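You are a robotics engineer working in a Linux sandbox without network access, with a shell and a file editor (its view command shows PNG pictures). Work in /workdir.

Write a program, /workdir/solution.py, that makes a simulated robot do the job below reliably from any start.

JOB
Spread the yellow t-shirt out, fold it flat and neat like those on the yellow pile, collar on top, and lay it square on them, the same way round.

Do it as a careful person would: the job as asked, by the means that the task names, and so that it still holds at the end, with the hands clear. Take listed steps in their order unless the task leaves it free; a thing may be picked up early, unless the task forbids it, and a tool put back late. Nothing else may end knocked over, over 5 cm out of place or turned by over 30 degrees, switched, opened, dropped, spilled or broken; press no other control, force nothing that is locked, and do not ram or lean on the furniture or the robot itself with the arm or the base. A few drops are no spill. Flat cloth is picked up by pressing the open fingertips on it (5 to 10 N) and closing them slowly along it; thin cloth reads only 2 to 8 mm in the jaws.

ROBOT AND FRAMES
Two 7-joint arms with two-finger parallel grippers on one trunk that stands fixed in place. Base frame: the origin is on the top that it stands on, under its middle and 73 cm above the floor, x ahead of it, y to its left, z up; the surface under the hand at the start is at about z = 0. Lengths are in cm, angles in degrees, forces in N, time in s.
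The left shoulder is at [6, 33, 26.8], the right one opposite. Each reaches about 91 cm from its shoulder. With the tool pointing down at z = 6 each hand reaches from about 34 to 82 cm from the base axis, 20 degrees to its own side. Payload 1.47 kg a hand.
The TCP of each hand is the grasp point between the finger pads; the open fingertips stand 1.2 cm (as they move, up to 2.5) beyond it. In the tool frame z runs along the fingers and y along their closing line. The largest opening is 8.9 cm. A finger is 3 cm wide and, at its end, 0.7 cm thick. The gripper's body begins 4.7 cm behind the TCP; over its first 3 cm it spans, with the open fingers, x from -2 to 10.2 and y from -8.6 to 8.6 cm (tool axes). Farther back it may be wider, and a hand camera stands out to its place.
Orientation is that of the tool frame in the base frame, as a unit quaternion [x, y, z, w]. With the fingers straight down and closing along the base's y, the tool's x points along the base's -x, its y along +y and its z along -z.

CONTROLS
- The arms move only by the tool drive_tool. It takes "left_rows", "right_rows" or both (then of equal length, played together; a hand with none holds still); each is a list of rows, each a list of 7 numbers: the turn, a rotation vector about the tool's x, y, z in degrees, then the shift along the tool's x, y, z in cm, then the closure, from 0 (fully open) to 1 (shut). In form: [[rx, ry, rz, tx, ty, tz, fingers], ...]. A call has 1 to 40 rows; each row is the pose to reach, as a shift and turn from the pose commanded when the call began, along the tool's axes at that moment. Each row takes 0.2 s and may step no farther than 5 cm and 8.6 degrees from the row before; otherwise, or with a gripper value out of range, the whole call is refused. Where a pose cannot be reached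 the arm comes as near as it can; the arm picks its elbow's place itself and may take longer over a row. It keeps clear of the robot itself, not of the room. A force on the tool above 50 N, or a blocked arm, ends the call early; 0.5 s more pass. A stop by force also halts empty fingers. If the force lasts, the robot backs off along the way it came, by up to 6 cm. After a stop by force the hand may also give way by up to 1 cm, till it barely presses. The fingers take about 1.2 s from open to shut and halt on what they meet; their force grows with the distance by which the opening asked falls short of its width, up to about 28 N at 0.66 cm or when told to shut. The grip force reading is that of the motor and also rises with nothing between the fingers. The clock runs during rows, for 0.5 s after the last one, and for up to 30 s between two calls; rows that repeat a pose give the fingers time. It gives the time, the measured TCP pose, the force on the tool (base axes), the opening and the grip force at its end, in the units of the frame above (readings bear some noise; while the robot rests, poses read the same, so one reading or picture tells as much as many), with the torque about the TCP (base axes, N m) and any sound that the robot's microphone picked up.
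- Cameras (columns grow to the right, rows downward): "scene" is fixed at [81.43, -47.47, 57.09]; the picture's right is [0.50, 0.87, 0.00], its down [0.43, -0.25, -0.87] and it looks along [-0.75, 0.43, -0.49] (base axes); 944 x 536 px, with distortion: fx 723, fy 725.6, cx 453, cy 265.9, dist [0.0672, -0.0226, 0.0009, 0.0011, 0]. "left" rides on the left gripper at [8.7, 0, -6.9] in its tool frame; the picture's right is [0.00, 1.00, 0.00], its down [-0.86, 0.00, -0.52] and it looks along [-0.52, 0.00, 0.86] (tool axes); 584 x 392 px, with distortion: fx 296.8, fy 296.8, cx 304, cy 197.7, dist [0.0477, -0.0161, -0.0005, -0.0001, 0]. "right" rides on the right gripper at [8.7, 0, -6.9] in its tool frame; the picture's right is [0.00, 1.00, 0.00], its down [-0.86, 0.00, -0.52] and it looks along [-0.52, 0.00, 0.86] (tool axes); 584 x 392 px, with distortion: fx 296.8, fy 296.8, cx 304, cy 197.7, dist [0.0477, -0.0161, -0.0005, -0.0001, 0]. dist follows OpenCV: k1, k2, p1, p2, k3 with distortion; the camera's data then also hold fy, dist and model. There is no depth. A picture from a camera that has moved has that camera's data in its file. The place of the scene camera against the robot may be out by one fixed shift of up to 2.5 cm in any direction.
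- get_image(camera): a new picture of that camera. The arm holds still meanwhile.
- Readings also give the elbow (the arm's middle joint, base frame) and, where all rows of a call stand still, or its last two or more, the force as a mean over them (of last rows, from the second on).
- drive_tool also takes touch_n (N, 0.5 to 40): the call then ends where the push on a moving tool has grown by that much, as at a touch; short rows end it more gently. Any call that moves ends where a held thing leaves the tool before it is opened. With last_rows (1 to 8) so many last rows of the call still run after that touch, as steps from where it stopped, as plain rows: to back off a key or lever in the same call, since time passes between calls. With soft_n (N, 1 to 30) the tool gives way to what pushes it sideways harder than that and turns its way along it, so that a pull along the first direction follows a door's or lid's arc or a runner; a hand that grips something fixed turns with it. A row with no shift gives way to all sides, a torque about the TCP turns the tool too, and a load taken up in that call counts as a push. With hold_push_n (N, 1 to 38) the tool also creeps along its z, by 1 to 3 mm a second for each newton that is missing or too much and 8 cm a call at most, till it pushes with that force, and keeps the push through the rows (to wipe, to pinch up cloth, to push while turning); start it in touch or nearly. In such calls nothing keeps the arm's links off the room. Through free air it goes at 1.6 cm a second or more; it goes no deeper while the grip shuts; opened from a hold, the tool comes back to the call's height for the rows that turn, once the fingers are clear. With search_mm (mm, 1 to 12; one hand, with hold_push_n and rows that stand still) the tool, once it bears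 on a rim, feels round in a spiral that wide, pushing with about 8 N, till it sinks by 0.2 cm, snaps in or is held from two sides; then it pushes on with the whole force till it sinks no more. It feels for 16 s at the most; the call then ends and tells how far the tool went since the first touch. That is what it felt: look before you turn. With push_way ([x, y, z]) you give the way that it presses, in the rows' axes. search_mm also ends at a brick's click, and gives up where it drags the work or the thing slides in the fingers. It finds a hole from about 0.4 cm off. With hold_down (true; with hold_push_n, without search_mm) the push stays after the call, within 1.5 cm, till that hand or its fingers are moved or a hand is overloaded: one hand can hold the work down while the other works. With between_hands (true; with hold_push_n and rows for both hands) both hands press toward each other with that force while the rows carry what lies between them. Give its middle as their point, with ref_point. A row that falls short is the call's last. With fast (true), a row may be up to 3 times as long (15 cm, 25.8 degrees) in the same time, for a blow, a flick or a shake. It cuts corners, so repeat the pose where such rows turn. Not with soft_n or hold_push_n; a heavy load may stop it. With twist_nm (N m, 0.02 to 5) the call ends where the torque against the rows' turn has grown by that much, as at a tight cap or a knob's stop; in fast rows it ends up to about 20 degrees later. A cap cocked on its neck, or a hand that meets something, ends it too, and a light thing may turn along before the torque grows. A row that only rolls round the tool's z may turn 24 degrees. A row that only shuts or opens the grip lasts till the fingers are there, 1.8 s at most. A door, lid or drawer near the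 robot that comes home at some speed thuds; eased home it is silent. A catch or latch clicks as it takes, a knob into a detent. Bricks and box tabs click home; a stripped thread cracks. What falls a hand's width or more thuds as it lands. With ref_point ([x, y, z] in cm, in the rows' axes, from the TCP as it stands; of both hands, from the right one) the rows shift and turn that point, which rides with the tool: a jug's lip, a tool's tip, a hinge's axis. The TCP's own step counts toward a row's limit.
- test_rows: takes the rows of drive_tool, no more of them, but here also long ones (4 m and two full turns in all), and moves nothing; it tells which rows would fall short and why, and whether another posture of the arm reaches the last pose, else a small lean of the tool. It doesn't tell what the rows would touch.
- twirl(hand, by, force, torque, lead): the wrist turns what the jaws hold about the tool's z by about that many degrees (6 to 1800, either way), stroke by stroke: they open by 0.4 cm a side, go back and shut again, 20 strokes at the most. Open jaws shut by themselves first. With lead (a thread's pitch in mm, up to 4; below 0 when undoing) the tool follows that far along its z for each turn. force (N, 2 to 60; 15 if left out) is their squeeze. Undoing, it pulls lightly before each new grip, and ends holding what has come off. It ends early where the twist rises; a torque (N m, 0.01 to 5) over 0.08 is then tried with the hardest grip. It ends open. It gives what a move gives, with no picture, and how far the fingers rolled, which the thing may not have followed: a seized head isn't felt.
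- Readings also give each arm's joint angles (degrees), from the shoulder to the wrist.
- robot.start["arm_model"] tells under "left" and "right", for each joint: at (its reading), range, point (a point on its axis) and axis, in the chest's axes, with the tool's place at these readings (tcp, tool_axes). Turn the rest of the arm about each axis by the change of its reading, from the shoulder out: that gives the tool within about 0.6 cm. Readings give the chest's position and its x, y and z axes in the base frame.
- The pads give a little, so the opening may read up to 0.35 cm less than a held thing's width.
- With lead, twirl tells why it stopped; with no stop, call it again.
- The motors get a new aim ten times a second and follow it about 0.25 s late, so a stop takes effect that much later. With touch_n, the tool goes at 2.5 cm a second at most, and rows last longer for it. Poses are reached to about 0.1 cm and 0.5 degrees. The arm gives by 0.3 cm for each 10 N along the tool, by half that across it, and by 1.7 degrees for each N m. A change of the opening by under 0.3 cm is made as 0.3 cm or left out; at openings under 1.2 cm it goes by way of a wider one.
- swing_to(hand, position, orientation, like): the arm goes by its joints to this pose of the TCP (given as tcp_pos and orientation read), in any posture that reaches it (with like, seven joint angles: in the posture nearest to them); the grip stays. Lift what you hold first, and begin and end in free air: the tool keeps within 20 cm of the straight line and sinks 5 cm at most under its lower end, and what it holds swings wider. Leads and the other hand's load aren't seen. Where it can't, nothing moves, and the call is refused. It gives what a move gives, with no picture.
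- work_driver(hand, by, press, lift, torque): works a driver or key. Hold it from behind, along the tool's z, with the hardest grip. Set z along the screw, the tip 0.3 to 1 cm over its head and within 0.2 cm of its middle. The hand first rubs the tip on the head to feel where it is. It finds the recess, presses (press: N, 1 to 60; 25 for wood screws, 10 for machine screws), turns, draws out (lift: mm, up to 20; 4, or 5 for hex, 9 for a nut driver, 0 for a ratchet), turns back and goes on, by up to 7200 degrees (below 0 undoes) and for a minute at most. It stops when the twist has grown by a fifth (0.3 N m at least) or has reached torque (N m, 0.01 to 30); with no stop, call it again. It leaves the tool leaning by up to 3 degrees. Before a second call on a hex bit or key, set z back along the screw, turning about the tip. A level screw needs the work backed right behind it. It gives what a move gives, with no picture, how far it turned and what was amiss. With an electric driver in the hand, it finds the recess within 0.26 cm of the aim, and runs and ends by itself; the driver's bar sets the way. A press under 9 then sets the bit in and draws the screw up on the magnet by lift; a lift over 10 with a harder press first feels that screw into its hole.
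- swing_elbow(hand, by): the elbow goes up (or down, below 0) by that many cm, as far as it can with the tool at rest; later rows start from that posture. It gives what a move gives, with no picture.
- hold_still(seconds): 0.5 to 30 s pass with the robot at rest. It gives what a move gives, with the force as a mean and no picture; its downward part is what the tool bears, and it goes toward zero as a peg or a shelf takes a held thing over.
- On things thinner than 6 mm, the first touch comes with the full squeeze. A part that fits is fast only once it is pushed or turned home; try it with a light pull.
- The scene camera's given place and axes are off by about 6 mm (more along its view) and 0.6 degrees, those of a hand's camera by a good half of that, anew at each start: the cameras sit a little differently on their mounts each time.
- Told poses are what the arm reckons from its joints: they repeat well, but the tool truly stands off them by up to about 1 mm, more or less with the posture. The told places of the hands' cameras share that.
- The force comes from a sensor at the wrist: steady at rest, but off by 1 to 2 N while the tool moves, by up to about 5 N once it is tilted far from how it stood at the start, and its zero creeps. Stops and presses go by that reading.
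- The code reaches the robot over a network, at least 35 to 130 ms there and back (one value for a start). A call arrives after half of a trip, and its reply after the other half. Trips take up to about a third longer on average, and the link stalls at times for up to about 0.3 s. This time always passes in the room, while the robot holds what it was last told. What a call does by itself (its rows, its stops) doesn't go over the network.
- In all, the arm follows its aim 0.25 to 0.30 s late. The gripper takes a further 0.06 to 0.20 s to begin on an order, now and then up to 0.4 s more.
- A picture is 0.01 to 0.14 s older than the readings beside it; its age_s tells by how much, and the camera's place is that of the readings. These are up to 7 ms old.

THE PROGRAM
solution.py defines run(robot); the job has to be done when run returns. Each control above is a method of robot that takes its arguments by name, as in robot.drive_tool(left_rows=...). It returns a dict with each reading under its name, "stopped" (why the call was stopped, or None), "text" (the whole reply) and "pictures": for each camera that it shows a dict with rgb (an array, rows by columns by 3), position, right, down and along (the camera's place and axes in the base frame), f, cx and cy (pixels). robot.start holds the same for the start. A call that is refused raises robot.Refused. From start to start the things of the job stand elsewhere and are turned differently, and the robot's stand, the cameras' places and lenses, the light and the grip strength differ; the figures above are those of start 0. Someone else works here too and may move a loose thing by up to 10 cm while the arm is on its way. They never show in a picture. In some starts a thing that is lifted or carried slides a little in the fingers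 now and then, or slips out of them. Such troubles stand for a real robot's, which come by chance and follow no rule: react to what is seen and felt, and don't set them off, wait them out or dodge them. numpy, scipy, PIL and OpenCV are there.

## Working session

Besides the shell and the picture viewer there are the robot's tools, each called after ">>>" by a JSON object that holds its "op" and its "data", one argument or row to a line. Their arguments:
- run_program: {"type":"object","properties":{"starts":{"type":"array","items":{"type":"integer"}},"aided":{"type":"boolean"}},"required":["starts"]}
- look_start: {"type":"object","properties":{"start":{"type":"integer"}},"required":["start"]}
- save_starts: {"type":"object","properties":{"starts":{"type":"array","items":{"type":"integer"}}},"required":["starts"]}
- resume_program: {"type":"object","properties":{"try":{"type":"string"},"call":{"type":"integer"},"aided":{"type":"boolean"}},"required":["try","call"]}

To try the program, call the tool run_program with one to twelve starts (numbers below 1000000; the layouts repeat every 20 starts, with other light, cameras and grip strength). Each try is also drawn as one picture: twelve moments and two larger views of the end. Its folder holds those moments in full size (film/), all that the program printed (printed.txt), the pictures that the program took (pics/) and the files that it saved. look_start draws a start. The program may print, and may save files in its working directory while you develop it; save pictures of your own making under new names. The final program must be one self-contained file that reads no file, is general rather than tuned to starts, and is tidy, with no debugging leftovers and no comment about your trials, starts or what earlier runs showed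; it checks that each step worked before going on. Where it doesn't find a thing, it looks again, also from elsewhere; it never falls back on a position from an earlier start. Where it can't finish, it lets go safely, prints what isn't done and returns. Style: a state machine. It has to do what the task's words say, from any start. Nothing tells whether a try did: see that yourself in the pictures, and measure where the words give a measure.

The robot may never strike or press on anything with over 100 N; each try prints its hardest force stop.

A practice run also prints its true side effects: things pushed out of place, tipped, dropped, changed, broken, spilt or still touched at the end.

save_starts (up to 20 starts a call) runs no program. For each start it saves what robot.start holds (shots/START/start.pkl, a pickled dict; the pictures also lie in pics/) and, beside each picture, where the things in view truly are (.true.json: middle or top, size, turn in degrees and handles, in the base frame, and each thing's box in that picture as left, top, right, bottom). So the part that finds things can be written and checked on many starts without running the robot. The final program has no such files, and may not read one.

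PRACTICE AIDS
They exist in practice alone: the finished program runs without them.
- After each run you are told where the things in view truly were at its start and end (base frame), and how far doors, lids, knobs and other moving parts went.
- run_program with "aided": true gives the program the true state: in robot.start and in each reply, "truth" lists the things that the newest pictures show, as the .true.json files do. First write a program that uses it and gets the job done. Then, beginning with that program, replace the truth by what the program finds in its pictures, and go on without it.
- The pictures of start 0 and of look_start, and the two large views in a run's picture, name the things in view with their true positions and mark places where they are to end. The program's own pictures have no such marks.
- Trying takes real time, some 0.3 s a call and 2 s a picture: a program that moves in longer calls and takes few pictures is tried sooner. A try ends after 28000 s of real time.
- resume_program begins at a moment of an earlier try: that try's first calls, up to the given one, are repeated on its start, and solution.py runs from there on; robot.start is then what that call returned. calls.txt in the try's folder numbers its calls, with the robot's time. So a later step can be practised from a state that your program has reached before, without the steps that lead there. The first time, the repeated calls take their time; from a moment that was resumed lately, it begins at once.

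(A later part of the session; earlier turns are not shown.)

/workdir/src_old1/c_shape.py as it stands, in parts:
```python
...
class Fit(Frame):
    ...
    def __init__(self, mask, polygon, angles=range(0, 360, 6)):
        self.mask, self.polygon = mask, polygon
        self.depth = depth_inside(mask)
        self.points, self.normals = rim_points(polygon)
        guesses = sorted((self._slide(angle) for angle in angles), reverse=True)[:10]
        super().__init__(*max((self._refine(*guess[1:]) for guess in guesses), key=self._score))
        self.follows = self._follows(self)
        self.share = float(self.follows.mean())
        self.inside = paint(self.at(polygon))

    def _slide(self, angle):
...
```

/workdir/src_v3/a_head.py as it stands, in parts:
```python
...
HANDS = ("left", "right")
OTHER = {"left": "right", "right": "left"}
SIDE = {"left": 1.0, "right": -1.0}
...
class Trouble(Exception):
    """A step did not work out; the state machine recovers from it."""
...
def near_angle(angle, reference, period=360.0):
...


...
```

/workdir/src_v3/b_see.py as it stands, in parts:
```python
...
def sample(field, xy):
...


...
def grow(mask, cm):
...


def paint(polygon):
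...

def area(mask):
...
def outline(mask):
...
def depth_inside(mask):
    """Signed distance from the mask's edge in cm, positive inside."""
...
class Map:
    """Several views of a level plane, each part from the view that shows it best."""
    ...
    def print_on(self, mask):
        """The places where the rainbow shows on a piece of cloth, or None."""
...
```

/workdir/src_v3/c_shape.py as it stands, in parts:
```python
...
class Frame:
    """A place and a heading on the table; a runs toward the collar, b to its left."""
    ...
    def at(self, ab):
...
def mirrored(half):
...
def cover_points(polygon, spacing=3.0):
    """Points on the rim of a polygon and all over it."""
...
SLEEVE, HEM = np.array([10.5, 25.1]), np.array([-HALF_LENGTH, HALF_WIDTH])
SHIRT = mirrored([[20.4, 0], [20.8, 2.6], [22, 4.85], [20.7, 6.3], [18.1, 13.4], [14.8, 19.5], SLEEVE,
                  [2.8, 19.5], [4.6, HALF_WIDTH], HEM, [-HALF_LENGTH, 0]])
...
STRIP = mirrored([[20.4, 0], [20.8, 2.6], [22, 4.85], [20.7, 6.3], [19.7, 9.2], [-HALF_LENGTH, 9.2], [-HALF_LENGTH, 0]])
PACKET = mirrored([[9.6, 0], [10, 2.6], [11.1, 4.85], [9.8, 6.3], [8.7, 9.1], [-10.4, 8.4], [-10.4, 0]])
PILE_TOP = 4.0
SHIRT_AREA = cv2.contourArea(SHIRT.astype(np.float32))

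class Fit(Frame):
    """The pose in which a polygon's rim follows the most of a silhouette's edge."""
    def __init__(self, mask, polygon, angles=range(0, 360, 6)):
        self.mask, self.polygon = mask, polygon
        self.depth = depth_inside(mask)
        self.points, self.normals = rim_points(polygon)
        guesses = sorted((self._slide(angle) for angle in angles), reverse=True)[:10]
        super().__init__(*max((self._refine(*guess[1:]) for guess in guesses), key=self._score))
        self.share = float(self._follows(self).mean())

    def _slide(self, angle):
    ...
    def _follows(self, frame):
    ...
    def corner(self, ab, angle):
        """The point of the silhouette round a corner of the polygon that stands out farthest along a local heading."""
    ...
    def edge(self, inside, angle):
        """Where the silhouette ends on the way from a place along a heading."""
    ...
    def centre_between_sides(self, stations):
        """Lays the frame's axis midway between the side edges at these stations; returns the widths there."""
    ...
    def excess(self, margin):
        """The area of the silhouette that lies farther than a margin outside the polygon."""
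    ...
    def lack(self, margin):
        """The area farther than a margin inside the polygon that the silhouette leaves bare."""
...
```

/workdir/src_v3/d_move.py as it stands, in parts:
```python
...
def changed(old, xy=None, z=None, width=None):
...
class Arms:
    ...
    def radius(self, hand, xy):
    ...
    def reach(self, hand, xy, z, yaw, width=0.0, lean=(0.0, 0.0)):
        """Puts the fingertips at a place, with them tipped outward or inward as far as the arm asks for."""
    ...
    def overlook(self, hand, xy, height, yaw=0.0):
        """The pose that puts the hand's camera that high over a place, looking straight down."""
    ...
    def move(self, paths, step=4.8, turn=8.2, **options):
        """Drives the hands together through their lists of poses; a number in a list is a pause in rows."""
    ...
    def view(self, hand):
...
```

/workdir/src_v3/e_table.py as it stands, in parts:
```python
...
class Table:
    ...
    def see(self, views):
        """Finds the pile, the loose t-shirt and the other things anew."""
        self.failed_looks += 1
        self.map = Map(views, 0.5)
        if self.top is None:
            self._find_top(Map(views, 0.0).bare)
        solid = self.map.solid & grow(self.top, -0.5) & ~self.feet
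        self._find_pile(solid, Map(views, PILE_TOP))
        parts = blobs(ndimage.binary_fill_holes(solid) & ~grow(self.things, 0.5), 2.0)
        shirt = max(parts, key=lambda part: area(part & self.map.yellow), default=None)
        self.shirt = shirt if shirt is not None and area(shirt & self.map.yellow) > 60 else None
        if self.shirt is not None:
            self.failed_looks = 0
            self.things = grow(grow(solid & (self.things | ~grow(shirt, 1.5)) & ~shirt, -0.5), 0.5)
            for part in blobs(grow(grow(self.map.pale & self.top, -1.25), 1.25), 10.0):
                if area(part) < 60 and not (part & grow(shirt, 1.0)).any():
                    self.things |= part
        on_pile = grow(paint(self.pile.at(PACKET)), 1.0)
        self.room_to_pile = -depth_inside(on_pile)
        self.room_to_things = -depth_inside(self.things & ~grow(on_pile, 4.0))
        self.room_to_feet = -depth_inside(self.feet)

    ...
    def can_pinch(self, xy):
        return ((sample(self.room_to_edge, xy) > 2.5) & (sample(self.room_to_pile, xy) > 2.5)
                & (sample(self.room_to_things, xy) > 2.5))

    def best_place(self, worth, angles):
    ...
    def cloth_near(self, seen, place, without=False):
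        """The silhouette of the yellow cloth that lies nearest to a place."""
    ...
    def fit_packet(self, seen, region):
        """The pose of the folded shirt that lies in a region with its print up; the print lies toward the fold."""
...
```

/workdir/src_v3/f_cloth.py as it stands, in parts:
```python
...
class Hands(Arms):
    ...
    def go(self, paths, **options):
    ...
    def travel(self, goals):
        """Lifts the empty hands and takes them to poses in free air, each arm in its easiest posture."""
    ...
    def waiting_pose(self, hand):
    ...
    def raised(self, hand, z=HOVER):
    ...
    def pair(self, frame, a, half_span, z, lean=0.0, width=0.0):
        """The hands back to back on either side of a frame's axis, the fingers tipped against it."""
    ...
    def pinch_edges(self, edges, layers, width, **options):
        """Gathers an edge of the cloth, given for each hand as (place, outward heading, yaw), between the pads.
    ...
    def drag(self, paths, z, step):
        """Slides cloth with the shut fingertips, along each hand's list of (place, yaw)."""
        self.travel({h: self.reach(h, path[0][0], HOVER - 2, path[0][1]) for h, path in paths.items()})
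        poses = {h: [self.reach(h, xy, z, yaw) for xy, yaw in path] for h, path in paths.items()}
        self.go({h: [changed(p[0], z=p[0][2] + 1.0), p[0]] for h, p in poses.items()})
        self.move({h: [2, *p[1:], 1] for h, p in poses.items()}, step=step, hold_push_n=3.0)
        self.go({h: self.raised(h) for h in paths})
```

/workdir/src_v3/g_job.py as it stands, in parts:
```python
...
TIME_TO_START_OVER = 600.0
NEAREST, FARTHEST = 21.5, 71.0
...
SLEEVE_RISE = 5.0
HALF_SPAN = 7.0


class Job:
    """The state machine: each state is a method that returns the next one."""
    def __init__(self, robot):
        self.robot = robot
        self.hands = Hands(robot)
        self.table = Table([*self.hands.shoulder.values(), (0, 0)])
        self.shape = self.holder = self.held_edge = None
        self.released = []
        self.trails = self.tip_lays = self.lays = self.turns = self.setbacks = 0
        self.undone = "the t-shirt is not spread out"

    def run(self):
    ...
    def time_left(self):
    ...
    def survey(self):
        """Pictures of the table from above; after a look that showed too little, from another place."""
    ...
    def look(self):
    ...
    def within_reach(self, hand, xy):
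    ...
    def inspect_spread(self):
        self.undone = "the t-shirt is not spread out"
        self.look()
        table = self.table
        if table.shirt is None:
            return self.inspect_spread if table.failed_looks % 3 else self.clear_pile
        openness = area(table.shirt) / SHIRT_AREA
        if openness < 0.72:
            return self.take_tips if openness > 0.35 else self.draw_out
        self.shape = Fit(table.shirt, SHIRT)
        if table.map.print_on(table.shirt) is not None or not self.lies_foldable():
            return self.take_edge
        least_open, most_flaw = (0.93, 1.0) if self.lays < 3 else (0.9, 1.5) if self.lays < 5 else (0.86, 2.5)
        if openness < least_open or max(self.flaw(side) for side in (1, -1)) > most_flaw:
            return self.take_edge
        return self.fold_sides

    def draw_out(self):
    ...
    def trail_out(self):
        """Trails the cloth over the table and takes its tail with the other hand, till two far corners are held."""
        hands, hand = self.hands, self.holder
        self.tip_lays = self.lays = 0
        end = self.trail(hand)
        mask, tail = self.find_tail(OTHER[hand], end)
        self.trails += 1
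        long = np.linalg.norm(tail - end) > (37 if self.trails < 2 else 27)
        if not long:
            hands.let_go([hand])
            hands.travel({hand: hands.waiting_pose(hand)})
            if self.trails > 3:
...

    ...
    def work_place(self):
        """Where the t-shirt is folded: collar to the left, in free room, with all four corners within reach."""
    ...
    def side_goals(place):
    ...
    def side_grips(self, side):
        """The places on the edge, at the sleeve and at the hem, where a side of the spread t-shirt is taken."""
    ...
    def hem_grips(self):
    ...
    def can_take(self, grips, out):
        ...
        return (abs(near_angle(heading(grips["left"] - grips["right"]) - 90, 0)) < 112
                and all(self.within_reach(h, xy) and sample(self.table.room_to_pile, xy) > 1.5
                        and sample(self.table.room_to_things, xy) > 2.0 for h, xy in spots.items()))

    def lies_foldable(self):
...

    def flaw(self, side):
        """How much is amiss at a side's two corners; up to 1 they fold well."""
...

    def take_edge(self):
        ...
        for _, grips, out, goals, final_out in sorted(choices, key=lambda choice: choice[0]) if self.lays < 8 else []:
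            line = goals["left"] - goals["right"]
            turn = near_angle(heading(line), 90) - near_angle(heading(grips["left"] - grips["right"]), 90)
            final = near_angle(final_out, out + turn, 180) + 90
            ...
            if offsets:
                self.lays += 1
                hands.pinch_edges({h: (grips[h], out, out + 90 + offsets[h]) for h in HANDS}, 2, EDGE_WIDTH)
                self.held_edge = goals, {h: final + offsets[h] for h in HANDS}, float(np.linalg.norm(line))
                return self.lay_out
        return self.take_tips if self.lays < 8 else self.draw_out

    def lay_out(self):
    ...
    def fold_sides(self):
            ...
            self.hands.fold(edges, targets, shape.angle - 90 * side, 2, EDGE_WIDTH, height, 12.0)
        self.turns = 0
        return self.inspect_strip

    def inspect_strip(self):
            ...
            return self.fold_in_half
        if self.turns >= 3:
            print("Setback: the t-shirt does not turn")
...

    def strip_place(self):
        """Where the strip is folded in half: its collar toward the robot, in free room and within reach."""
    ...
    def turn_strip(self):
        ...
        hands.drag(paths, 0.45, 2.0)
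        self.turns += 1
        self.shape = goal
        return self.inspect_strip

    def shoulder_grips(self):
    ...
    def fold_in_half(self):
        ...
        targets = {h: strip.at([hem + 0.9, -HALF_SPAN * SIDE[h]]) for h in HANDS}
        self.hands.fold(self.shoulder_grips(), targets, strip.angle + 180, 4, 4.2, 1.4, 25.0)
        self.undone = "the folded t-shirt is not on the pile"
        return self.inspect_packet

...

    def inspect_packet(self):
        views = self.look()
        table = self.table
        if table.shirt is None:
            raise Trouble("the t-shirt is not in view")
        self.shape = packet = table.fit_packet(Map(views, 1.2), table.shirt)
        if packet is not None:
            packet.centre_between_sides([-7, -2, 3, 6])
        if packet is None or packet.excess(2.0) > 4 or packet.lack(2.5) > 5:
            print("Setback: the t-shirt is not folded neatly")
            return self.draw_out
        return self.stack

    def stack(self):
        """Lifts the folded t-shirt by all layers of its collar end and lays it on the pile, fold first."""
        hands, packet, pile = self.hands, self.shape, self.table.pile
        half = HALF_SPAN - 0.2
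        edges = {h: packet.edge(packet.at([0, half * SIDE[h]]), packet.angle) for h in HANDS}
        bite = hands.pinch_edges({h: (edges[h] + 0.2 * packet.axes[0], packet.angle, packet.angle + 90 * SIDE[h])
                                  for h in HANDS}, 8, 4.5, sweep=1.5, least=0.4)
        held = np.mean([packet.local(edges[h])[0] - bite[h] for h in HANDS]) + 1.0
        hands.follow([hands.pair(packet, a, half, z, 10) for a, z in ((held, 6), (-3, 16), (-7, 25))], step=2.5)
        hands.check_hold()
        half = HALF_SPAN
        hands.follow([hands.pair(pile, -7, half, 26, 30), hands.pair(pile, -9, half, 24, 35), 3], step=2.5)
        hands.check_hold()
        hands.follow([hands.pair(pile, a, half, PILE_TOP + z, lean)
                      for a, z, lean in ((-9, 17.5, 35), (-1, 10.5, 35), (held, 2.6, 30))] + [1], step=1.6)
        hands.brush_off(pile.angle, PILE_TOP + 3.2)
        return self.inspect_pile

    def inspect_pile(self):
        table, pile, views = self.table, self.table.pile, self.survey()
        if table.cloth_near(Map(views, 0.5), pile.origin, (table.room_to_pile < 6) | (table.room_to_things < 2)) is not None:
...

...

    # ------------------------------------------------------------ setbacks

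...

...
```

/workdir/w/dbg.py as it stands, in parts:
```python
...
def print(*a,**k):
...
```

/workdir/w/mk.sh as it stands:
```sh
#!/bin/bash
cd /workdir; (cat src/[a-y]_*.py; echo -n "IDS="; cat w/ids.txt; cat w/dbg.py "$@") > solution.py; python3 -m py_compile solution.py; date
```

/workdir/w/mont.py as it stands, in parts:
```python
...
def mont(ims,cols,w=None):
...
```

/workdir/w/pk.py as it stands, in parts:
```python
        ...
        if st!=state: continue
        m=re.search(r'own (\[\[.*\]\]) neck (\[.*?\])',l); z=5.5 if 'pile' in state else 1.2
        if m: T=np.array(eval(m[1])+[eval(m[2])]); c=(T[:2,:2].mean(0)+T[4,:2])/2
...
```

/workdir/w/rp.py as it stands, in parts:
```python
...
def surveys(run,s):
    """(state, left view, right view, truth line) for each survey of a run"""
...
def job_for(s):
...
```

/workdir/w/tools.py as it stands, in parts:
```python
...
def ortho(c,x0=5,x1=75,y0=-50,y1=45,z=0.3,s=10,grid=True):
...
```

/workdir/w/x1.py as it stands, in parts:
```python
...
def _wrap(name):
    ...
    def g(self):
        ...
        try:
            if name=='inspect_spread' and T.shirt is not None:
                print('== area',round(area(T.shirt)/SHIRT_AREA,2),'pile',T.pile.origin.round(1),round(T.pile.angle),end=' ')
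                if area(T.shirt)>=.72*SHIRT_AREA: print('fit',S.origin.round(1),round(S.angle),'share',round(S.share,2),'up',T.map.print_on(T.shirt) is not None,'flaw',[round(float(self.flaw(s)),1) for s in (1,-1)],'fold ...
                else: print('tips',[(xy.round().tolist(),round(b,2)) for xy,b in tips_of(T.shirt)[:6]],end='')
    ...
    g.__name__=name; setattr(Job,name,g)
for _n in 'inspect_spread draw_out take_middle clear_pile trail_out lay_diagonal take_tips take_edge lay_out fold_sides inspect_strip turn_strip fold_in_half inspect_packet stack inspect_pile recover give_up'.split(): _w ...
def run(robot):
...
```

```bash
cd /workdir; python3 - <<'EOF'
def sub(path, old, new):
    s=open(path).read(); assert s.count(old)==1,(path,s.count(old),old); open(path,'w').write(s.replace(old,new))
C,E,F,G='src/c_shape.py','src/e_table.py','src/f_cloth.py','src/g_job.py'
sub(C,'''PILE_TOP = 4.0
''','''PILE_BOX = mirrored([[11.5, 0], [11.5, 9.5], [-11.3, 9.5], [-11.3, 0]])
PILE_TOP = 4.0
''')
sub(C,'''        self.share = float(self._follows(self).mean())
''','''        follows = self._follows(self)
        self.share = float(follows.mean())
        self.side_share = {side: float(follows[side * self.points[:, 1] > 0].mean()) for side in (1, -1)}
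''')
sub(E,'''        on_pile = grow(paint(self.pile.at(PACKET)), 1.0)
        self.room_to_pile = -depth_inside(on_pile)
        self.room_to_things = -depth_inside(self.things & ~grow(on_pile, 4.0))
''','''        on_pile = paint(self.pile.at(PILE_BOX))
        self.room_to_pile = -depth_inside(on_pile)
        self.room_to_things = -depth_inside(self.things & ~grow(on_pile, 4.5))
''')
sub(E,'''        return ((sample(self.room_to_edge, xy) > 2.5) & (sample(self.room_to_pile, xy) > 2.5)
                & (sample(self.room_to_things, xy) > 2.5))
''','''        return ((sample(self.room_to_edge, xy) > 2.5) & (sample(self.room_to_pile, xy) > 4.5)
                & (sample(self.room_to_things, xy) > 2.5))

    def fingers_fit(self, xy, closing):
        """Whether open fingers that close along a heading stand clear of the pile and the other things."""
        footprint = Frame(xy, closing).at([[a, b] for a in (-4.2, 0, 4.2) for b in (-1.8, 1.8)])
        return sample(self.room_to_pile, footprint).min() > 1.2 and sample(self.room_to_things, footprint).min() > -0.5
''')
sub(F,'''        self.go({h: self.raised(h) for h in paths})
''','''        self.go({h: self.raised(h) for h in paths})

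    def pat(self, hand, spots, z, yaw):
        """Presses lightly, spot by spot, on folded cloth that rests at a height; leaves out spots beyond reach."""
        for xy in spots:
            above = self.reach(hand, xy, z + 6.5, yaw, 2.5)
            if self.move({hand: [self.raised(hand, above[2]), above, changed(above, z=above[2] - 3.5)]}):
                self.move({hand: changed(above, z=above[2] - 5.7)}, step=1.2, touch_n=5.0)
        self.go({hand: self.raised(hand, z + 14)})
''')
sub(G,'''HALF_SPAN = 7.0
''','''HALF_SPAN = 7.0
BRUSH_HEIGHT = 2.2
PAT_SPOTS = np.array([[8.3, -5.5], [0, -6.3], [-8.5, -6], [-8.5, 0], [-8.5, 6], [0, 6.3], [8.3, 5.5]])
''')
sub(G,'''        self.released = []
        self.trails = self.tip_lays = self.lays = self.turns = self.setbacks = 0
''','''        self.released = []
        self.openness, self.face_up = 0.0, False
        self.trails = self.tip_lays = self.lays = self.touch_ups = self.drags = self.setbacks = 0
''')
sub(G,'''        openness = area(table.shirt) / SHIRT_AREA
        if openness < 0.72:
            return self.take_tips if openness > 0.35 else self.draw_out
        self.shape = Fit(table.shirt, SHIRT)
        if table.map.print_on(table.shirt) is not None or not self.lies_foldable():
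            return self.take_edge
        least_open, most_flaw = (0.93, 1.0) if self.lays < 3 else (0.9, 1.5) if self.lays < 5 else (0.86, 2.5)
        if openness < least_open or max(self.flaw(side) for side in (1, -1)) > most_flaw:
            return self.take_edge
        return self.fold_sides
''','''        self.openness = area(table.shirt) / SHIRT_AREA
        if self.openness < 0.38:
            return self.draw_out
        self.shape = Fit(table.shirt, SHIRT)
        self.face_up = table.map.print_on(table.shirt) is not None
        spread = self.openness > 0.92 and self.lies_flat(1) and self.lies_flat(-1)
        return self.fold_sides if spread and not self.face_up and self.lies_foldable() else self.take_edge
''')
sub(G,'''        self.tip_lays = self.lays = 0
''','''        self.tip_lays = self.lays = self.touch_ups = 0
''')
sub(G,'''                and all(self.within_reach(h, xy) and sample(self.table.room_to_pile, xy) > 1.5
                        and sample(self.table.room_to_things, xy) > 2.0 for h, xy in spots.items()))
''','''                and all(self.within_reach(h, xy) and self.table.fingers_fit(xy, out) for h, xy in spots.items()))
''')
s=open(G).read(); a=s.index('    def flaw(self'); b=s.index('            line = goals["left"] - goals["right"]\n            turn = near_angle')
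s=s[:a]+'''    def misses(self, side):
        """How far a side's sleeve tip and hem corner lie from where a flat t-shirt has them."""
        shape, flip = self.shape, np.array([1, side])
        return np.array([np.linalg.norm(shape.corner(ab * flip, out * side) - shape.at(ab * flip))
                         for ab, out in ((SLEEVE, 82), (HEM, 135))])

    def lies_flat(self, side):
        """Whether a side is fit to be folded; a curl that outlasts several lays is put up with."""
        return np.all(self.misses(side) < np.array([5.0, 2.2]) * max(1.0, self.touch_ups / 3))

    def lies_free(self, side):
        """Whether a side shows whole in the silhouette, however the rest lies."""
        return self.shape.side_share[side] > 0.5 and np.all(self.misses(side) < [5.0, 6.0])

    def side_cost(self, side):
        """Laid out from side 1 the t-shirt keeps its face and the curls of its far side; from side -1 it turns over."""
        futile = side == 1 and self.openness > 0.86 and (self.face_up or not self.lies_flat(-1))
        return 1.8 * np.clip(max(self.misses(side) / [5.0, 3.5]), 0.6, 2.0) + (self.face_up == (side == 1)) + 4 * futile

    def edge_choices(self):
        """The edges to lay the t-shirt out from, the best first, as (grips, heading, goals, final heading)."""
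        shape, place = self.shape, self.work_place()
        goals = self.side_goals(place)
        choices = [(self.side_grips(side), shape.angle + 90 * side, goals, place.angle + 90)
                   for side in sorted((1, -1), key=self.side_cost) if self.openness > 0.72 or self.lies_free(side)]
        if self.openness > 0.72:
            across = Frame((goals["left"] + goals["right"]) / 2 + [0, 3], 15)
            choices += [(grips, shape.angle + 180, {h: across.at([0, 14.2 * SIDE[h]]) for h in HANDS}, 195.0)
                        for grips in self.hem_grips()]
        return choices

    def take_edge(self):
        """Takes the edge from which laying out anew brings the t-shirt nearest to lying face down, collar left."""
        hands = self.hands
        if self.lays >= 10:
            return self.draw_out
        for grips, out, goals, final_out in self.edge_choices():
'''+s[b:]
open(G,'w').write(s)
sub(G,'''                self.lays += 1
''','''                self.lays += 1
                self.touch_ups += self.openness > 0.88
''')
sub(G,'''        return self.take_tips if self.lays < 8 else self.draw_out
''','''        return self.take_tips
''')
sub(G,'''        self.turns = 0
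''','''        self.drags = 0
''')
sub(G,'''        if self.turns >= 3:''','''        if self.drags >= 3:''')
sub(G,'''        self.turns += 1
''','''        self.drags += 1
''')
sub(G,'''4, 4.2, 1.4, 25.0)
        self.undone = "the folded t-shirt is not on the pile"
''','''4, 4.2, BRUSH_HEIGHT, 25.0)
        self.undone = "the folded t-shirt is not on the pile"
        self.drags = 0
''')
s=open(G).read(); a=s.index('    def inspect_packet'); b=s.index('        bite = hands.pinch_edges({h: (edges[h] + 0.2')
s=s[:a]+'''    def inspect_packet(self):
        views = self.look()
        table = self.table
        if table.shirt is None:
            raise Trouble("the t-shirt is not in view")
        self.shape = packet = table.fit_packet(Map(views, 1.2), table.shirt)
        if packet is not None:
            packet.centre_between_sides([-7, -2, 3, 6])
            if self.drags < 3 and not all(self.hands.radius(h, xy) < FARTHEST - 1 and sample(table.room_to_edge, xy) > 2.0
                                          for h, xy in self.collar_grips().items()):
                return self.draw_near
        if packet is None or packet.excess(2.0) > 4 or packet.lack(2.5) > 5:
            print("Setback: the t-shirt is not folded neatly")
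            return self.draw_out
        return self.stack

    def collar_grips(self):
        packet = self.shape
        return {h: packet.edge(packet.at([0, (HALF_SPAN - 0.2) * SIDE[h]]), packet.angle) for h in HANDS}

    def draw_near(self):
        """Slides the folded t-shirt back from the table's edge and the end of the arms' reach."""
        packet = self.shape
        self.drags += 1
        self.hands.drag({h: [(packet.at([a, (HALF_SPAN - 0.2) * SIDE[h]]), packet.angle + 90 * SIDE[h]) for a in (-5, -11)]
                         for h in HANDS}, 1.0, 1.0)
        return self.inspect_packet

    def stack(self):
        """Lifts the folded t-shirt by all layers of its collar end and lays it on the pile, fold first."""
        hands, packet, pile = self.hands, self.shape, self.table.pile
        half, edges = HALF_SPAN - 0.2, self.collar_grips()
'''+s[b:]
a=s.index('        return self.inspect_pile\n'); b=s.index('    # ------------------------------------------------------------ setbacks')
s=s[:a]+'''        return self.pat_flat

    def pat_flat(self):
        """Presses the folds of the t-shirt on the pile."""
        hands, pile = self.hands, self.table.pile
        self.undone = "the t-shirt does not lie square on the pile"
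        spots = pile.at(PAT_SPOTS)
        hand = "left" if min(hands.radius("left", xy) for xy in spots) > 13.5 else "right"
        hands.travel({OTHER[hand]: hands.waiting_pose(OTHER[hand]),
                      hand: hands.reach(hand, spots[0], PILE_TOP + 12, pile.angle, 2.5)})
        hands.pat(hand, spots, PILE_TOP, pile.angle)
        return self.inspect_pile

    def inspect_pile(self):
        """Looks from straight above the pile and, if something seems amiss, again from elsewhere."""
        hands, table, pile = self.hands, self.table, self.table.pile
        hands.travel({"right": hands.waiting_pose("right"),
                      "left": hands.overlook("left", (max(pile.origin[0], 32), pile.origin[1]), 62)})
        views = [hands.view("left")]
        if table.cloth_near(Map(views, 0.5), pile.origin, (table.room_to_pile < 6.5) | (table.room_to_things < 2)) is not None:
            raise Trouble("the t-shirt lies beside the pile")
        if self.lies_square(views) or self.lies_square(self.survey()):
            self.undone = None
            return None
        print("Setback:", self.undone)
        return self.clear_pile if self.time_left() > TIME_TO_START_OVER else None

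    def lies_square(self, views):
        """Whether the top of the pile shows a folded t-shirt, print up, on the pile's edges and with nothing sticking out."""
        pile = self.table.pile
        seen, box = Map(views, PILE_TOP + 1.5), paint(pile.at(PILE_BOX))
        seen.solid &= grow(seen.yellow | paint(pile.at(PACKET)), 0.25)
        self.shape = top = self.table.fit_packet(seen, grow(box, 5.0))
        if top is None:
            return False
        top.centre_between_sides([-7, -2, 3, 6])
        allowed = grow(box, 2.0) & (grow(paint(top.at(PACKET)), 1.6) | grow(pile.mask, 0.5))
        return (np.linalg.norm(top.origin - pile.origin) < 1.8 and abs(near_angle(top.angle - pile.angle, 0)) < 9
                and area(top.mask & ~allowed) < 1)

'''+s[b:]
open(G,'w').write(s)
EOF
cd w; cat > v8.py <<'EOF'
from rp import *
run=sys.argv[1]
for s in sys.argv[2:]:
    J=job_for(s); T=J.table; out=[]
    for k,(st,v,n,l) in enumerate(surveys(run,s)):
        if k==0 or st=='inspect_packet': T.see(v)
        if k==0:
            P=J.work_place(); T.shirt=paint(P.at(SHIRT)); J.shape=Fit(T.shirt,SHIRT,[P.angle]); rim=P.at(cover_points(SHIRT))
            S=J.strip_place(); out.append(f"work {P.origin} {P.angle:.0f} pile {sample(T.room_to_pile,rim).min():.1f} things {sample(T.room_to_things,rim).min():.1f} edge {sample(T.room_to_edge,rim).min():.1f} foldable {J.lies_foldable()}")
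            J.shape=Fit(paint(S.at(STRIP)),STRIP,[S.angle]); out.append(f"strip {S.origin} {S.angle:.0f} take {J.can_take(J.shoulder_grips(),S.angle)} r {J.hands.radius('left',S.at([-22,-7])):.0f}")
        if st in('inspect_pile','pat'):
            ok=J.lies_square(v); t=J.shape; p=T.pile
            out.append(f"{ok} {area(t.mask&~(grow(paint(t.at(PACKET)),1.6)|grow(p.mask,.5))):.1f} {area(t.mask&~grow(paint(p.at(PILE_BOX)),2)):.1f}")
    print(s,*out,sep=' | ')
EOF
python3 v8.py 023 0 1 3 4 7 8 9 11 12 14 15 17;  python3 v8.py 021 2 5 6 10 13
```

```text
0 | work [43. -6.] 99 pile 2.7 things 11.5 edge 6.2 foldable True | strip [40. -5.] 172 take True r 66 | True 0.0 0.0 | True 0.0 0.0
1 | work [42. -8.] 103 pile 1.3 things 3.4 edge 3.8 foldable True | strip [40. -5.] 172 take True r 66
3 | work [ 43. -13.] 103 pile 2.1 things 3.6 edge 7.0 foldable True | strip [40. -6.] 172 take True r 67 | True 0.0 0.0 | True 0.0 0.0
4 | work [ 38. -14.] 107 pile -0.7 things 1.0 edge 2.2 foldable True | strip [38. -8.] 172 take True r 66 | False 2.9 18.4
7 | work [43. -6.] 99 pile 2.6 things 11.2 edge 6.0 foldable True | strip [40. -5.] 172 take True r 66 | True 0.0 0.0 | True 0.0 0.0
8 | work [ 42. -16.] 99 pile 0.5 things 2.1 edge 7.0 foldable True | strip [42. -9.] 172 take True r 70
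9 | work [ 42. -14.] 99 pile 2.1 things 4.4 edge 6.5 foldable True | strip [40. -5.] 172 take True r 66 | True 0.0 0.0 | True 0.0 0.0
11 | work [43. -9.] 99 pile 3.1 things 8.5 edge 5.5 foldable True | strip [40. -5.] 172 take True r 66 | False 2.0 0.0 | False 1.7 0.0
12 | work [43. -7.] 99 pile 2.8 things 10.1 edge 6.0 foldable True | strip [40. -5.] 172 take True r 66
14 | work [40.  3.] 95 pile 3.5 things 11.0 edge 8.8 foldable True | strip [40. -5.] 172 take True r 66 | False 8.1 2.3 | False 5.5 0.0
15 | work [43. -1.] 95 pile 3.1 things 7.1 edge 5.3 foldable True | strip [40. -5.] 172 take True r 66
17 | work [ 43. -10.] 99 pile 2.8 things 3.4 edge 6.0 foldable True | strip [40. -5.] 172 take True r 66 | False 10.1 0.0 | False 15.8 0.0
2 | work [43. -8.] 99 pile 3.4 things 9.9 edge 5.5 foldable True | strip [40. -5.] 172 take True r 66 | True 0.9 0.0
5 | work [43. -9.] 99 pile 3.2 things 8.4 edge 5.7 foldable True | strip [40. -5.] 172 take True r 66
6 | work [ 43. -11.] 99 pile 2.6 things 7.2 edge 5.5 foldable True | strip [40. -5.] 172 take True r 66 | True 0.4 0.1
10 | work [44. -8.] 99 pile 2.5 things 4.7 edge 5.0 foldable True | strip [40. -5.] 172 take True r 66
13 | work [ 41. -13.] 103 pile 2.1 things 3.7 edge 9.0 foldable True | strip [40. -6.] 176 take True r 66
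```

```bash
cd /workdir/w; cat > v9.py <<'EOF'
from rp import *
run=sys.argv[1]; ims=[]
for s in sys.argv[2:]:
    J=job_for(s); T=J.table; last=None
    for k,(st,v,n,l) in enumerate(surveys(run,s)):
        if k==0 or st=='inspect_packet': T.see(v)
        if st in('inspect_pile','pat'): last=v
    J.lies_square(last); t=J.shape; c=T.pile.origin; R=17; K=12
    im=ortho(last[0],c[0]-R,c[0]+R,c[1]-R,c[1]+R,5.5,K,False)
    def line(P,col): cv2.polylines(im,[np.c_[(c[1]+R-P[:,1])*K,(c[0]+R-P[:,0])*K].astype(np.int32)],True,col,1)
    line(T.pile.at(PILE_BOX),(0,0,255)); line(t.at(PACKET),(0,120,0)); line(outline(t.mask),(0,0,0)); cv2.putText(im,s,(5,20),0,.7,(0,0,255),2); ims.append(im)
cv2.imwrite('m.png',mont(ims,4,420))
EOF
python3 v9.py 023 0 11 14 17
```

```text
(no output)
```

View /workdir/w/m.png

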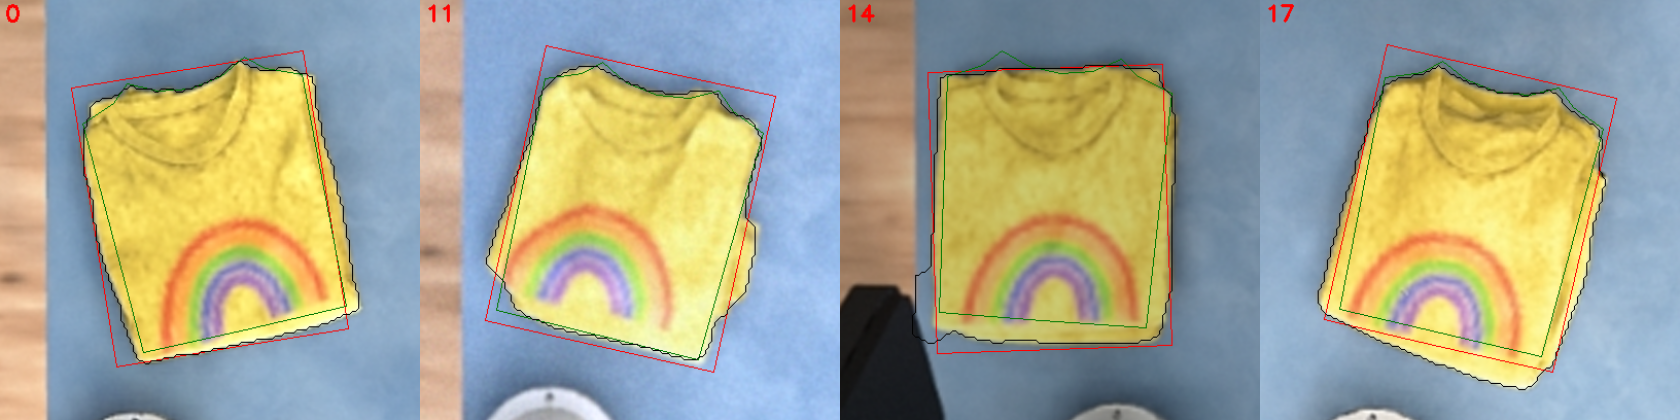

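```bash
cd /workdir/w; cat > ch.py <<'EOF'
from rp import *
# which pinch the present code would choose at each recorded survey
run=sys.argv[1]
for a in sys.argv[2:]:
    s,_,sel=a.partition(':'); J=job_for(s); T=J.table; H=J.hands; out=[]
    for k,(st,v,n,l) in enumerate(surveys(run,s)):
        if st!='inspect_spread' or (sel and k and str(k) not in sel.split(',')): continue
        m=re.search(r'own (\[\[.*\]\]) neck (\[.*?\])',l); Tr=np.array(eval(m[1])+[eval(m[2])])[:,:2]
        J.survey=lambda:v; J.lays=J.tip_lays=J.touch_ups=0; got=[]
        def rec(e,*a,**k):
            for h in HANDS: d=np.linalg.norm(Tr-e[h][0],axis=1); got.append('HhSsN'[d.argmin()]+'%.0f'%d.min())
        H.pinch_edges=H.pinch_tips=rec
        nx=J.inspect_spread(); names=[nx.__name__]
        while names[-1] in('take_edge','take_tips'): nx=nx(); names.append(nx.__name__)
        if k: out.append(f"{k}:{J.openness:.2f}{'u' if J.face_up else ''} {[x for x in names if x!='lay_out'][-1].replace('take_','')} {''.join(got)}")
    print(s,*out,sep=' | ')
EOF
time python3 ch.py 023 0 1 3 4 7 8 9 11 12 14 15 17
cd /workdir; sed -i "s/ stack inspect_pile recover/ draw_near stack pat_flat inspect_pile recover/; s/print('== area',round(area(T.shirt)\/SHIRT_AREA,2)/print('== area',round(self.openness,2)/; s/if area(T.shirt)>=.72\*SHIRT_AREA:/if self.openness>=.38:/; s/'flaw',\[round(float(self.flaw(s)),1) for s in (1,-1)\]/'miss',[self.misses(s).round(1).tolist() for s in (1,-1)],[round(v,2) for v in S.side_share.values()]/; s/'foldable',self.lies_foldable()/'ok',self.openness>.9 and self.lies_foldable()/; s/else: print('tips',.*/else: pass/" w/x1.py
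cat > w/dry2.py <<'EOF'
def VARS(s): return {}
def _dry(robot):
    J=Job(robot); H=J.hands; T=J.table
    J.look(); print('pile',T.pile.origin,T.pile.angle); pile=T.pile
    H.travel(H.pair(pile,11,7,15,0,3.0))
    J.pat_flat()
    try: J.inspect_pile()
    except Trouble as e: print('TROUBLE',e)
    print('square',J.lies_square([H.view('left')]))
_run=_dry
EOF
w/mk.sh w/x1.py w/dry2.py
```

```text
Still running in the background as job /tmp/bash_jobs.1000/7afb0a2ee603 (pid 7818).
```

>>> {"op": "run_program", "data": {
  "starts": [4,8,13,14,3,15,1,7],
  "aided": true
}}

```text
start 4: the program ran to its end; ended at 560 s after 244 calls; force stops 0; side effects: none; picture: runs/024_start4/film.png
truly, at the start (base frame, cm): yellow t-shirt middle [27.0, -12.8, 2.8], its own corners (two of the hem, then the upper outer ends) [[23.3, -16.4, 0.2], [24.5, -10.4, 0.2], [20.4, -9.0, 1.0], [29.5, -19.3, 0.1]], the middle of its top edge [32.5, -10.0, 1.5], 20% lying open; gift candle middle [46.0, -44.0, 1.8], turned -90.0 degrees; gift candle tin middle [37.0, -44.0, 2.3], turned -90.0 degrees; candle tin lid middle [28.0, -44.0, 0.7], turned -90.0 degrees; pink gift tray middle [48.0, -62.5, 1.5], turned -90.0 degrees; folded yellow t-shirt middle [22.7, 15.5, 3.1], turned -101.0 degrees; folded yellow t-shirt middle [22.3, 14.4, 1.0], turned -104.0 degrees; leaf cloth middle [18.4, -61.2, 2.1], its own corners [[8.5, -60.0, 1.0], [17.3, -57.9, 0.1], [33.9, -54.9, 1.0], [18.4, -72.2, 0.2]], 28% lying open
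truly, at the end (base frame, cm): yellow t-shirt middle [20.9, 17.5, 5.4], its own corners (two of the hem, then the upper outer ends) [[30.4, 19.2, 5.6], [29.3, 13.7, 4.9], [24.0, 21.5, 5.1], [24.3, 12.8, 5.5]], the middle of its top edge [27.3, 17.2, 6.6], 25% lying open; gift candle tin middle [37.0, -44.0, 2.3], turned -90.0 degrees; gift candle middle [46.0, -44.0, 1.8], turned -90.0 degrees; candle tin lid middle [28.0, -44.0, 0.7], turned -90.0 degrees; pink gift tray middle [48.0, -62.5, 1.5], turned -90.0 degrees; leaf cloth middle [18.4, -61.2, 2.1], its own corners [[8.5, -60.0, 1.0], [17.3, -57.9, 0.1], [33.9, -54.9, 1.0], [18.4, -72.2, 0.2]], 28% lying open

start 8: the program ran to its end; ended at 699 s after 276 calls; force stops 0; side effects: none; picture: runs/024_start8/film.png
truly, at the start (base frame, cm): yellow t-shirt middle [33.3, -17.4, 2.8], its own corners (two of the hem, then the upper outer ends) [[29.4, -20.8, 0.2], [30.9, -14.8, 0.2], [26.9, -13.2, 1.0], [35.4, -24.0, 0.1]], the middle of its top edge [39.0, -14.9, 1.5], 20% lying open; gift candle tin middle [47.0, -44.0, 2.3], turned -90.0 degrees; candle tin lid middle [38.0, -44.0, 0.7], turned -90.0 degrees; gift candle middle [56.0, -44.0, 1.8], turned -90.0 degrees; leaf cloth middle [28.4, -61.2, 2.1], its own corners [[18.4, -60.0, 1.0], [27.3, -57.9, 0.1], [43.9, -54.9, 1.0], [28.4, -72.2, 0.2]], 28% lying open; folded yellow t-shirt middle [29.9, 16.4, 3.1], turned -105.0 degrees; pink gift tray middle [58.0, -62.5, 1.5], turned -90.0 degrees; folded yellow t-shirt middle [29.5, 15.6, 1.0], turned -107.0 degrees
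truly, at the end (base frame, cm): yellow t-shirt middle [54.6, -12.0, 1.5], its own corners (two of the hem, then the upper outer ends) [[65.1, -10.5, 1.1], [62.9, -18.6, 0.6], [56.7, -8.0, 1.3], [53.4, -13.4, 0.9]], the middle of its top edge [65.0, -12.5, 1.6], 25% lying open

start 13: the program ran to its end; ended at 685 s after 251 calls; force stops 0; side effects: none; picture: runs/024_start13/film.png
truly, at the start (base frame, cm): yellow t-shirt middle [29.7, -20.8, 2.8], its own corners (two of the hem, then the upper outer ends) [[25.5, -23.8, 0.2], [27.5, -18.0, 0.2], [23.6, -16.0, 1.0], [31.2, -27.5, 0.1]], the middle of its top edge [35.5, -18.7, 1.5], 20% lying open; candle tin lid middle [38.0, -44.0, 0.7], turned -90.0 degrees; gift candle tin middle [47.0, -44.0, 2.3], turned -90.0 degrees; folded yellow t-shirt middle [32.8, 19.3, 3.1], turned -79.0 degrees; gift candle middle [56.0, -44.0, 1.8], turned -90.0 degrees; folded yellow t-shirt middle [33.0, 19.1, 1.0], turned -82.0 degrees; leaf cloth middle [28.4, -61.2, 2.1], its own corners [[18.5, -60.0, 1.0], [27.3, -57.9, 0.1], [43.9, -54.9, 1.0], [28.4, -72.2, 0.2]], 28% lying open
truly, at the end (base frame, cm): yellow t-shirt middle [42.8, -17.2, 0.7], its own corners (two of the hem, then the upper outer ends) [[55.3, -31.3, 0.2], [40.7, -35.0, 0.2], [18.1, -7.1, 0.3], [66.9, -11.4, 0.6]], the middle of its top edge [43.1, -0.2, 0.2], 82% lying open

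start 14: the program ran to its end; ended at 446 s after 193 calls; force stops 0; side effects: none; picture: runs/024_start14/film.png
truly, at the start (base frame, cm): yellow t-shirt middle [30.4, -2.8, 2.8], its own corners (two of the hem, then the upper outer ends) [[26.2, -5.7, 0.2], [28.4, 0.1, 0.2], [24.6, 2.2, 1.0], [31.8, -9.5, 0.1]], the middle of its top edge [36.4, -0.9, 1.6], 20% lying open; folded yellow t-shirt middle [29.4, 37.8, 3.1], turned -90.0 degrees; candle tin lid middle [38.0, -34.0, 0.7], turned -90.0 degrees; folded yellow t-shirt middle [29.3, 36.9, 1.0], turned -93.0 degrees; gift candle tin middle [47.0, -34.0, 2.3], turned -90.0 degrees; gift candle middle [56.0, -34.0, 1.8], turned -90.0 degrees
truly, at the end (base frame, cm): yellow t-shirt middle [29.4, 37.9, 5.3], its own corners (two of the hem, then the upper outer ends) [[39.7, 38.2, 6.0], [42.1, 34.9, 5.4], [26.8, 43.0, 5.0], [30.1, 33.6, 5.5]], the middle of its top edge [38.9, 36.1, 5.9], 27% lying open; leaf cloth middle [28.4, -51.2, 2.1], its own corners [[18.5, -50.0, 1.0], [27.3, -47.9, 0.1], [43.9, -44.9, 1.0], [28.4, -62.2, 0.2]], 28% lying open; candle tin lid middle [38.0, -34.0, 0.7], turned -90.0 degrees; gift candle tin middle [47.0, -34.0, 2.3], turned -90.0 degrees; pink gift tray middle [58.0, -52.5, 1.5], turned -90.0 degrees; gift candle middle [56.0, -34.0, 1.8], turned -90.0 degrees

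start 3: the program ran to its end; ended at 615 s after 258 calls; force stops 0; side effects: none; picture: runs/024_start3/film.png
truly, at the start (base frame, cm): yellow t-shirt middle [29.9, -13.6, 2.8], its own corners (two of the hem, then the upper outer ends) [[25.7, -16.5, 0.2], [27.9, -10.7, 0.2], [24.1, -8.6, 1.0], [31.2, -20.3, 0.1]], the middle of its top edge [35.9, -11.8, 1.5], 20% lying open; candle tin lid middle [38.0, -44.0, 0.7], turned -90.0 degrees; gift candle tin middle [47.0, -44.0, 2.3], turned -90.0 degrees; gift candle middle [56.0, -44.0, 1.8], turned -90.0 degrees; leaf cloth middle [28.4, -61.2, 2.1], its own corners [[18.4, -60.0, 1.0], [27.3, -57.9, 0.1], [43.9, -54.9, 1.0], [28.4, -72.2, 0.2]], 28% lying open; folded yellow t-shirt middle [28.8, 19.9, 3.1], turned -94.0 degrees; folded yellow t-shirt middle [28.6, 18.6, 1.0], turned -97.0 degrees; pink gift tray middle [58.0, -62.5, 1.5], turned -90.0 degrees
truly, at the end (base frame, cm): yellow t-shirt middle [27.5, 19.4, 5.3], its own corners (two of the hem, then the upper outer ends) [[38.3, 20.9, 5.2], [37.4, 15.3, 4.8], [27.9, 23.5, 5.4], [29.2, 15.9, 5.9]], the middle of its top edge [38.2, 18.0, 5.0], 27% lying open; candle tin lid middle [38.0, -44.0, 0.7], turned -90.0 degrees; leaf cloth middle [28.4, -61.2, 2.1], its own corners [[18.4, -60.0, 1.0], [27.3, -57.9, 0.1], [43.9, -54.9, 1.0], [28.4, -72.2, 0.2]], 28% lying open; gift candle tin middle [47.0, -44.0, 2.3], turned -90.0 degrees; gift candle middle [56.0, -44.0, 1.8], turned -90.0 degrees; pink gift tray middle [58.0, -62.5, 1.5], turned -90.0 degrees

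start 15: the program ran to its end; ended at 747 s after 308 calls; force stops 0; side effects: none; picture: runs/024_start15/film.png
truly, at the start (base frame, cm): yellow t-shirt middle [31.3, -9.6, 2.8], its own corners (two of the hem, then the upper outer ends) [[27.2, -12.6, 0.2], [29.2, -6.8, 0.2], [25.4, -4.7, 1.0], [32.8, -16.3, 0.1]], the middle of its top edge [37.3, -7.6, 1.5], 20% lying open; candle tin lid middle [38.0, -34.0, 0.7], turned -90.0 degrees; gift candle tin middle [47.0, -34.0, 2.3], turned -90.0 degrees; gift candle middle [56.0, -34.0, 1.8], turned -90.0 degrees; leaf cloth middle [28.4, -51.2, 2.1], its own corners [[18.5, -50.0, 1.0], [27.3, -47.9, 0.1], [43.9, -44.9, 1.0], [28.4, -62.2, 0.2]], 28% lying open; folded yellow t-shirt middle [30.2, 33.3, 3.1], turned -94.0 degrees; folded yellow t-shirt middle [30.0, 32.1, 1.0], turned -96.0 degrees
truly, at the end (base frame, cm): yellow t-shirt middle [30.0, 33.1, 5.3], its own corners (two of the hem, then the upper outer ends) [[40.1, 37.2, 5.3], [38.9, 30.4, 5.0], [32.7, 38.8, 5.1], [28.9, 28.2, 5.6]], the middle of its top edge [40.8, 32.5, 4.6], 27% lying open; leaf cloth middle [28.4, -51.2, 2.1], its own corners [[18.5, -50.0, 1.0], [27.3, -47.9, 0.1], [43.9, -44.9, 1.0], [28.4, -62.2, 0.2]], 28% lying open; candle tin lid middle [38.0, -34.3, 0.7], turned -91.0 degrees; gift candle tin middle [47.0, -34.0, 2.3], turned -90.0 degrees; pink gift tray middle [58.0, -52.5, 1.5], turned -90.0 degrees; gift candle middle [56.0, -34.0, 1.8], turned -90.0 degrees

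start 1: the program ran to its end; ended at 690 s after 247 calls; force stops 0; side effects: none; picture: runs/024_start1/film.png
truly, at the start (base frame, cm): yellow t-shirt middle [32.7, -11.2, 2.8], its own corners (two of the hem, then the upper outer ends) [[29.2, -15.0, 0.2], [30.1, -8.9, 0.2], [25.9, -7.7, 1.0], [35.5, -17.6, 0.1]], the middle of its top edge [38.1, -8.1, 1.5], 20% lying open; gift candle tin middle [42.0, -39.0, 2.3], turned -90.0 degrees; gift candle middle [51.0, -39.0, 1.8], turned -90.0 degrees; candle tin lid middle [33.0, -39.0, 0.7], turned -90.0 degrees; pink gift tray middle [53.0, -57.5, 1.5], turned -90.0 degrees; leaf cloth middle [23.4, -56.2, 2.1], its own corners [[13.5, -55.0, 1.0], [22.3, -52.9, 0.1], [38.9, -49.9, 1.0], [23.4, -67.2, 0.2]], 28% lying open; folded yellow t-shirt middle [27.1, 23.4, 3.1], turned -83.0 degrees; folded yellow t-shirt middle [27.3, 23.0, 1.0], turned -85.0 degrees
truly, at the end (base frame, cm): yellow t-shirt middle [43.2, -15.1, 0.9], its own corners (two of the hem, then the upper outer ends) [[38.6, -29.7, 0.4], [56.7, -24.3, 0.2], [65.9, -9.4, 0.8], [19.6, -5.5, 0.3]], the middle of its top edge [43.3, 0.2, 0.2], 69% lying open

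start 7: the program ran to its end; ended at 520 s after 227 calls; force stops 0; side effects: none; picture: runs/024_start7/film.png
truly, at the start (base frame, cm): yellow t-shirt middle [37.1, -19.4, 2.8], its own corners (two of the hem, then the upper outer ends) [[33.3, -22.9, 0.2], [34.6, -16.9, 0.2], [30.5, -15.4, 1.0], [39.4, -25.9, 0.1]], the middle of its top edge [42.7, -16.7, 1.5], 20% lying open; candle tin lid middle [38.0, -44.0, 0.7], turned -90.0 degrees; leaf cloth middle [28.4, -61.2, 2.1], its own corners [[18.5, -60.0, 1.0], [27.3, -57.9, 0.1], [43.9, -54.9, 1.0], [28.4, -72.2, 0.2]], 28% lying open; gift candle tin middle [47.0, -44.0, 2.3], turned -90.0 degrees; gift candle middle [56.0, -44.0, 1.8], turned -90.0 degrees; pink gift tray middle [58.0, -62.5, 1.5], turned -90.0 degrees; folded yellow t-shirt middle [28.3, 26.4, 3.1], turned -83.0 degrees; folded yellow t-shirt middle [28.5, 26.0, 1.0], turned -86.0 degrees
truly, at the end (base frame, cm): yellow t-shirt middle [27.4, 26.4, 5.3], its own corners (two of the hem, then the upper outer ends) [[38.3, 30.0, 5.5], [39.1, 24.8, 4.4], [27.0, 28.7, 4.8], [26.5, 19.9, 5.6]], the middle of its top edge [37.5, 29.5, 6.1], 26% lying open; candle tin lid middle [38.0, -44.0, 0.7], turned -90.0 degrees; leaf cloth middle [28.4, -61.2, 2.1], its own corners [[18.5, -60.0, 1.0], [27.3, -57.9, 0.1], [43.9, -54.9, 1.0], [28.4, -72.2, 0.2]], 28% lying open; gift candle tin middle [47.0, -44.0, 2.3], turned -90.0 degrees; pink gift tray middle [58.0, -62.5, 1.5], turned -90.0 degrees
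```

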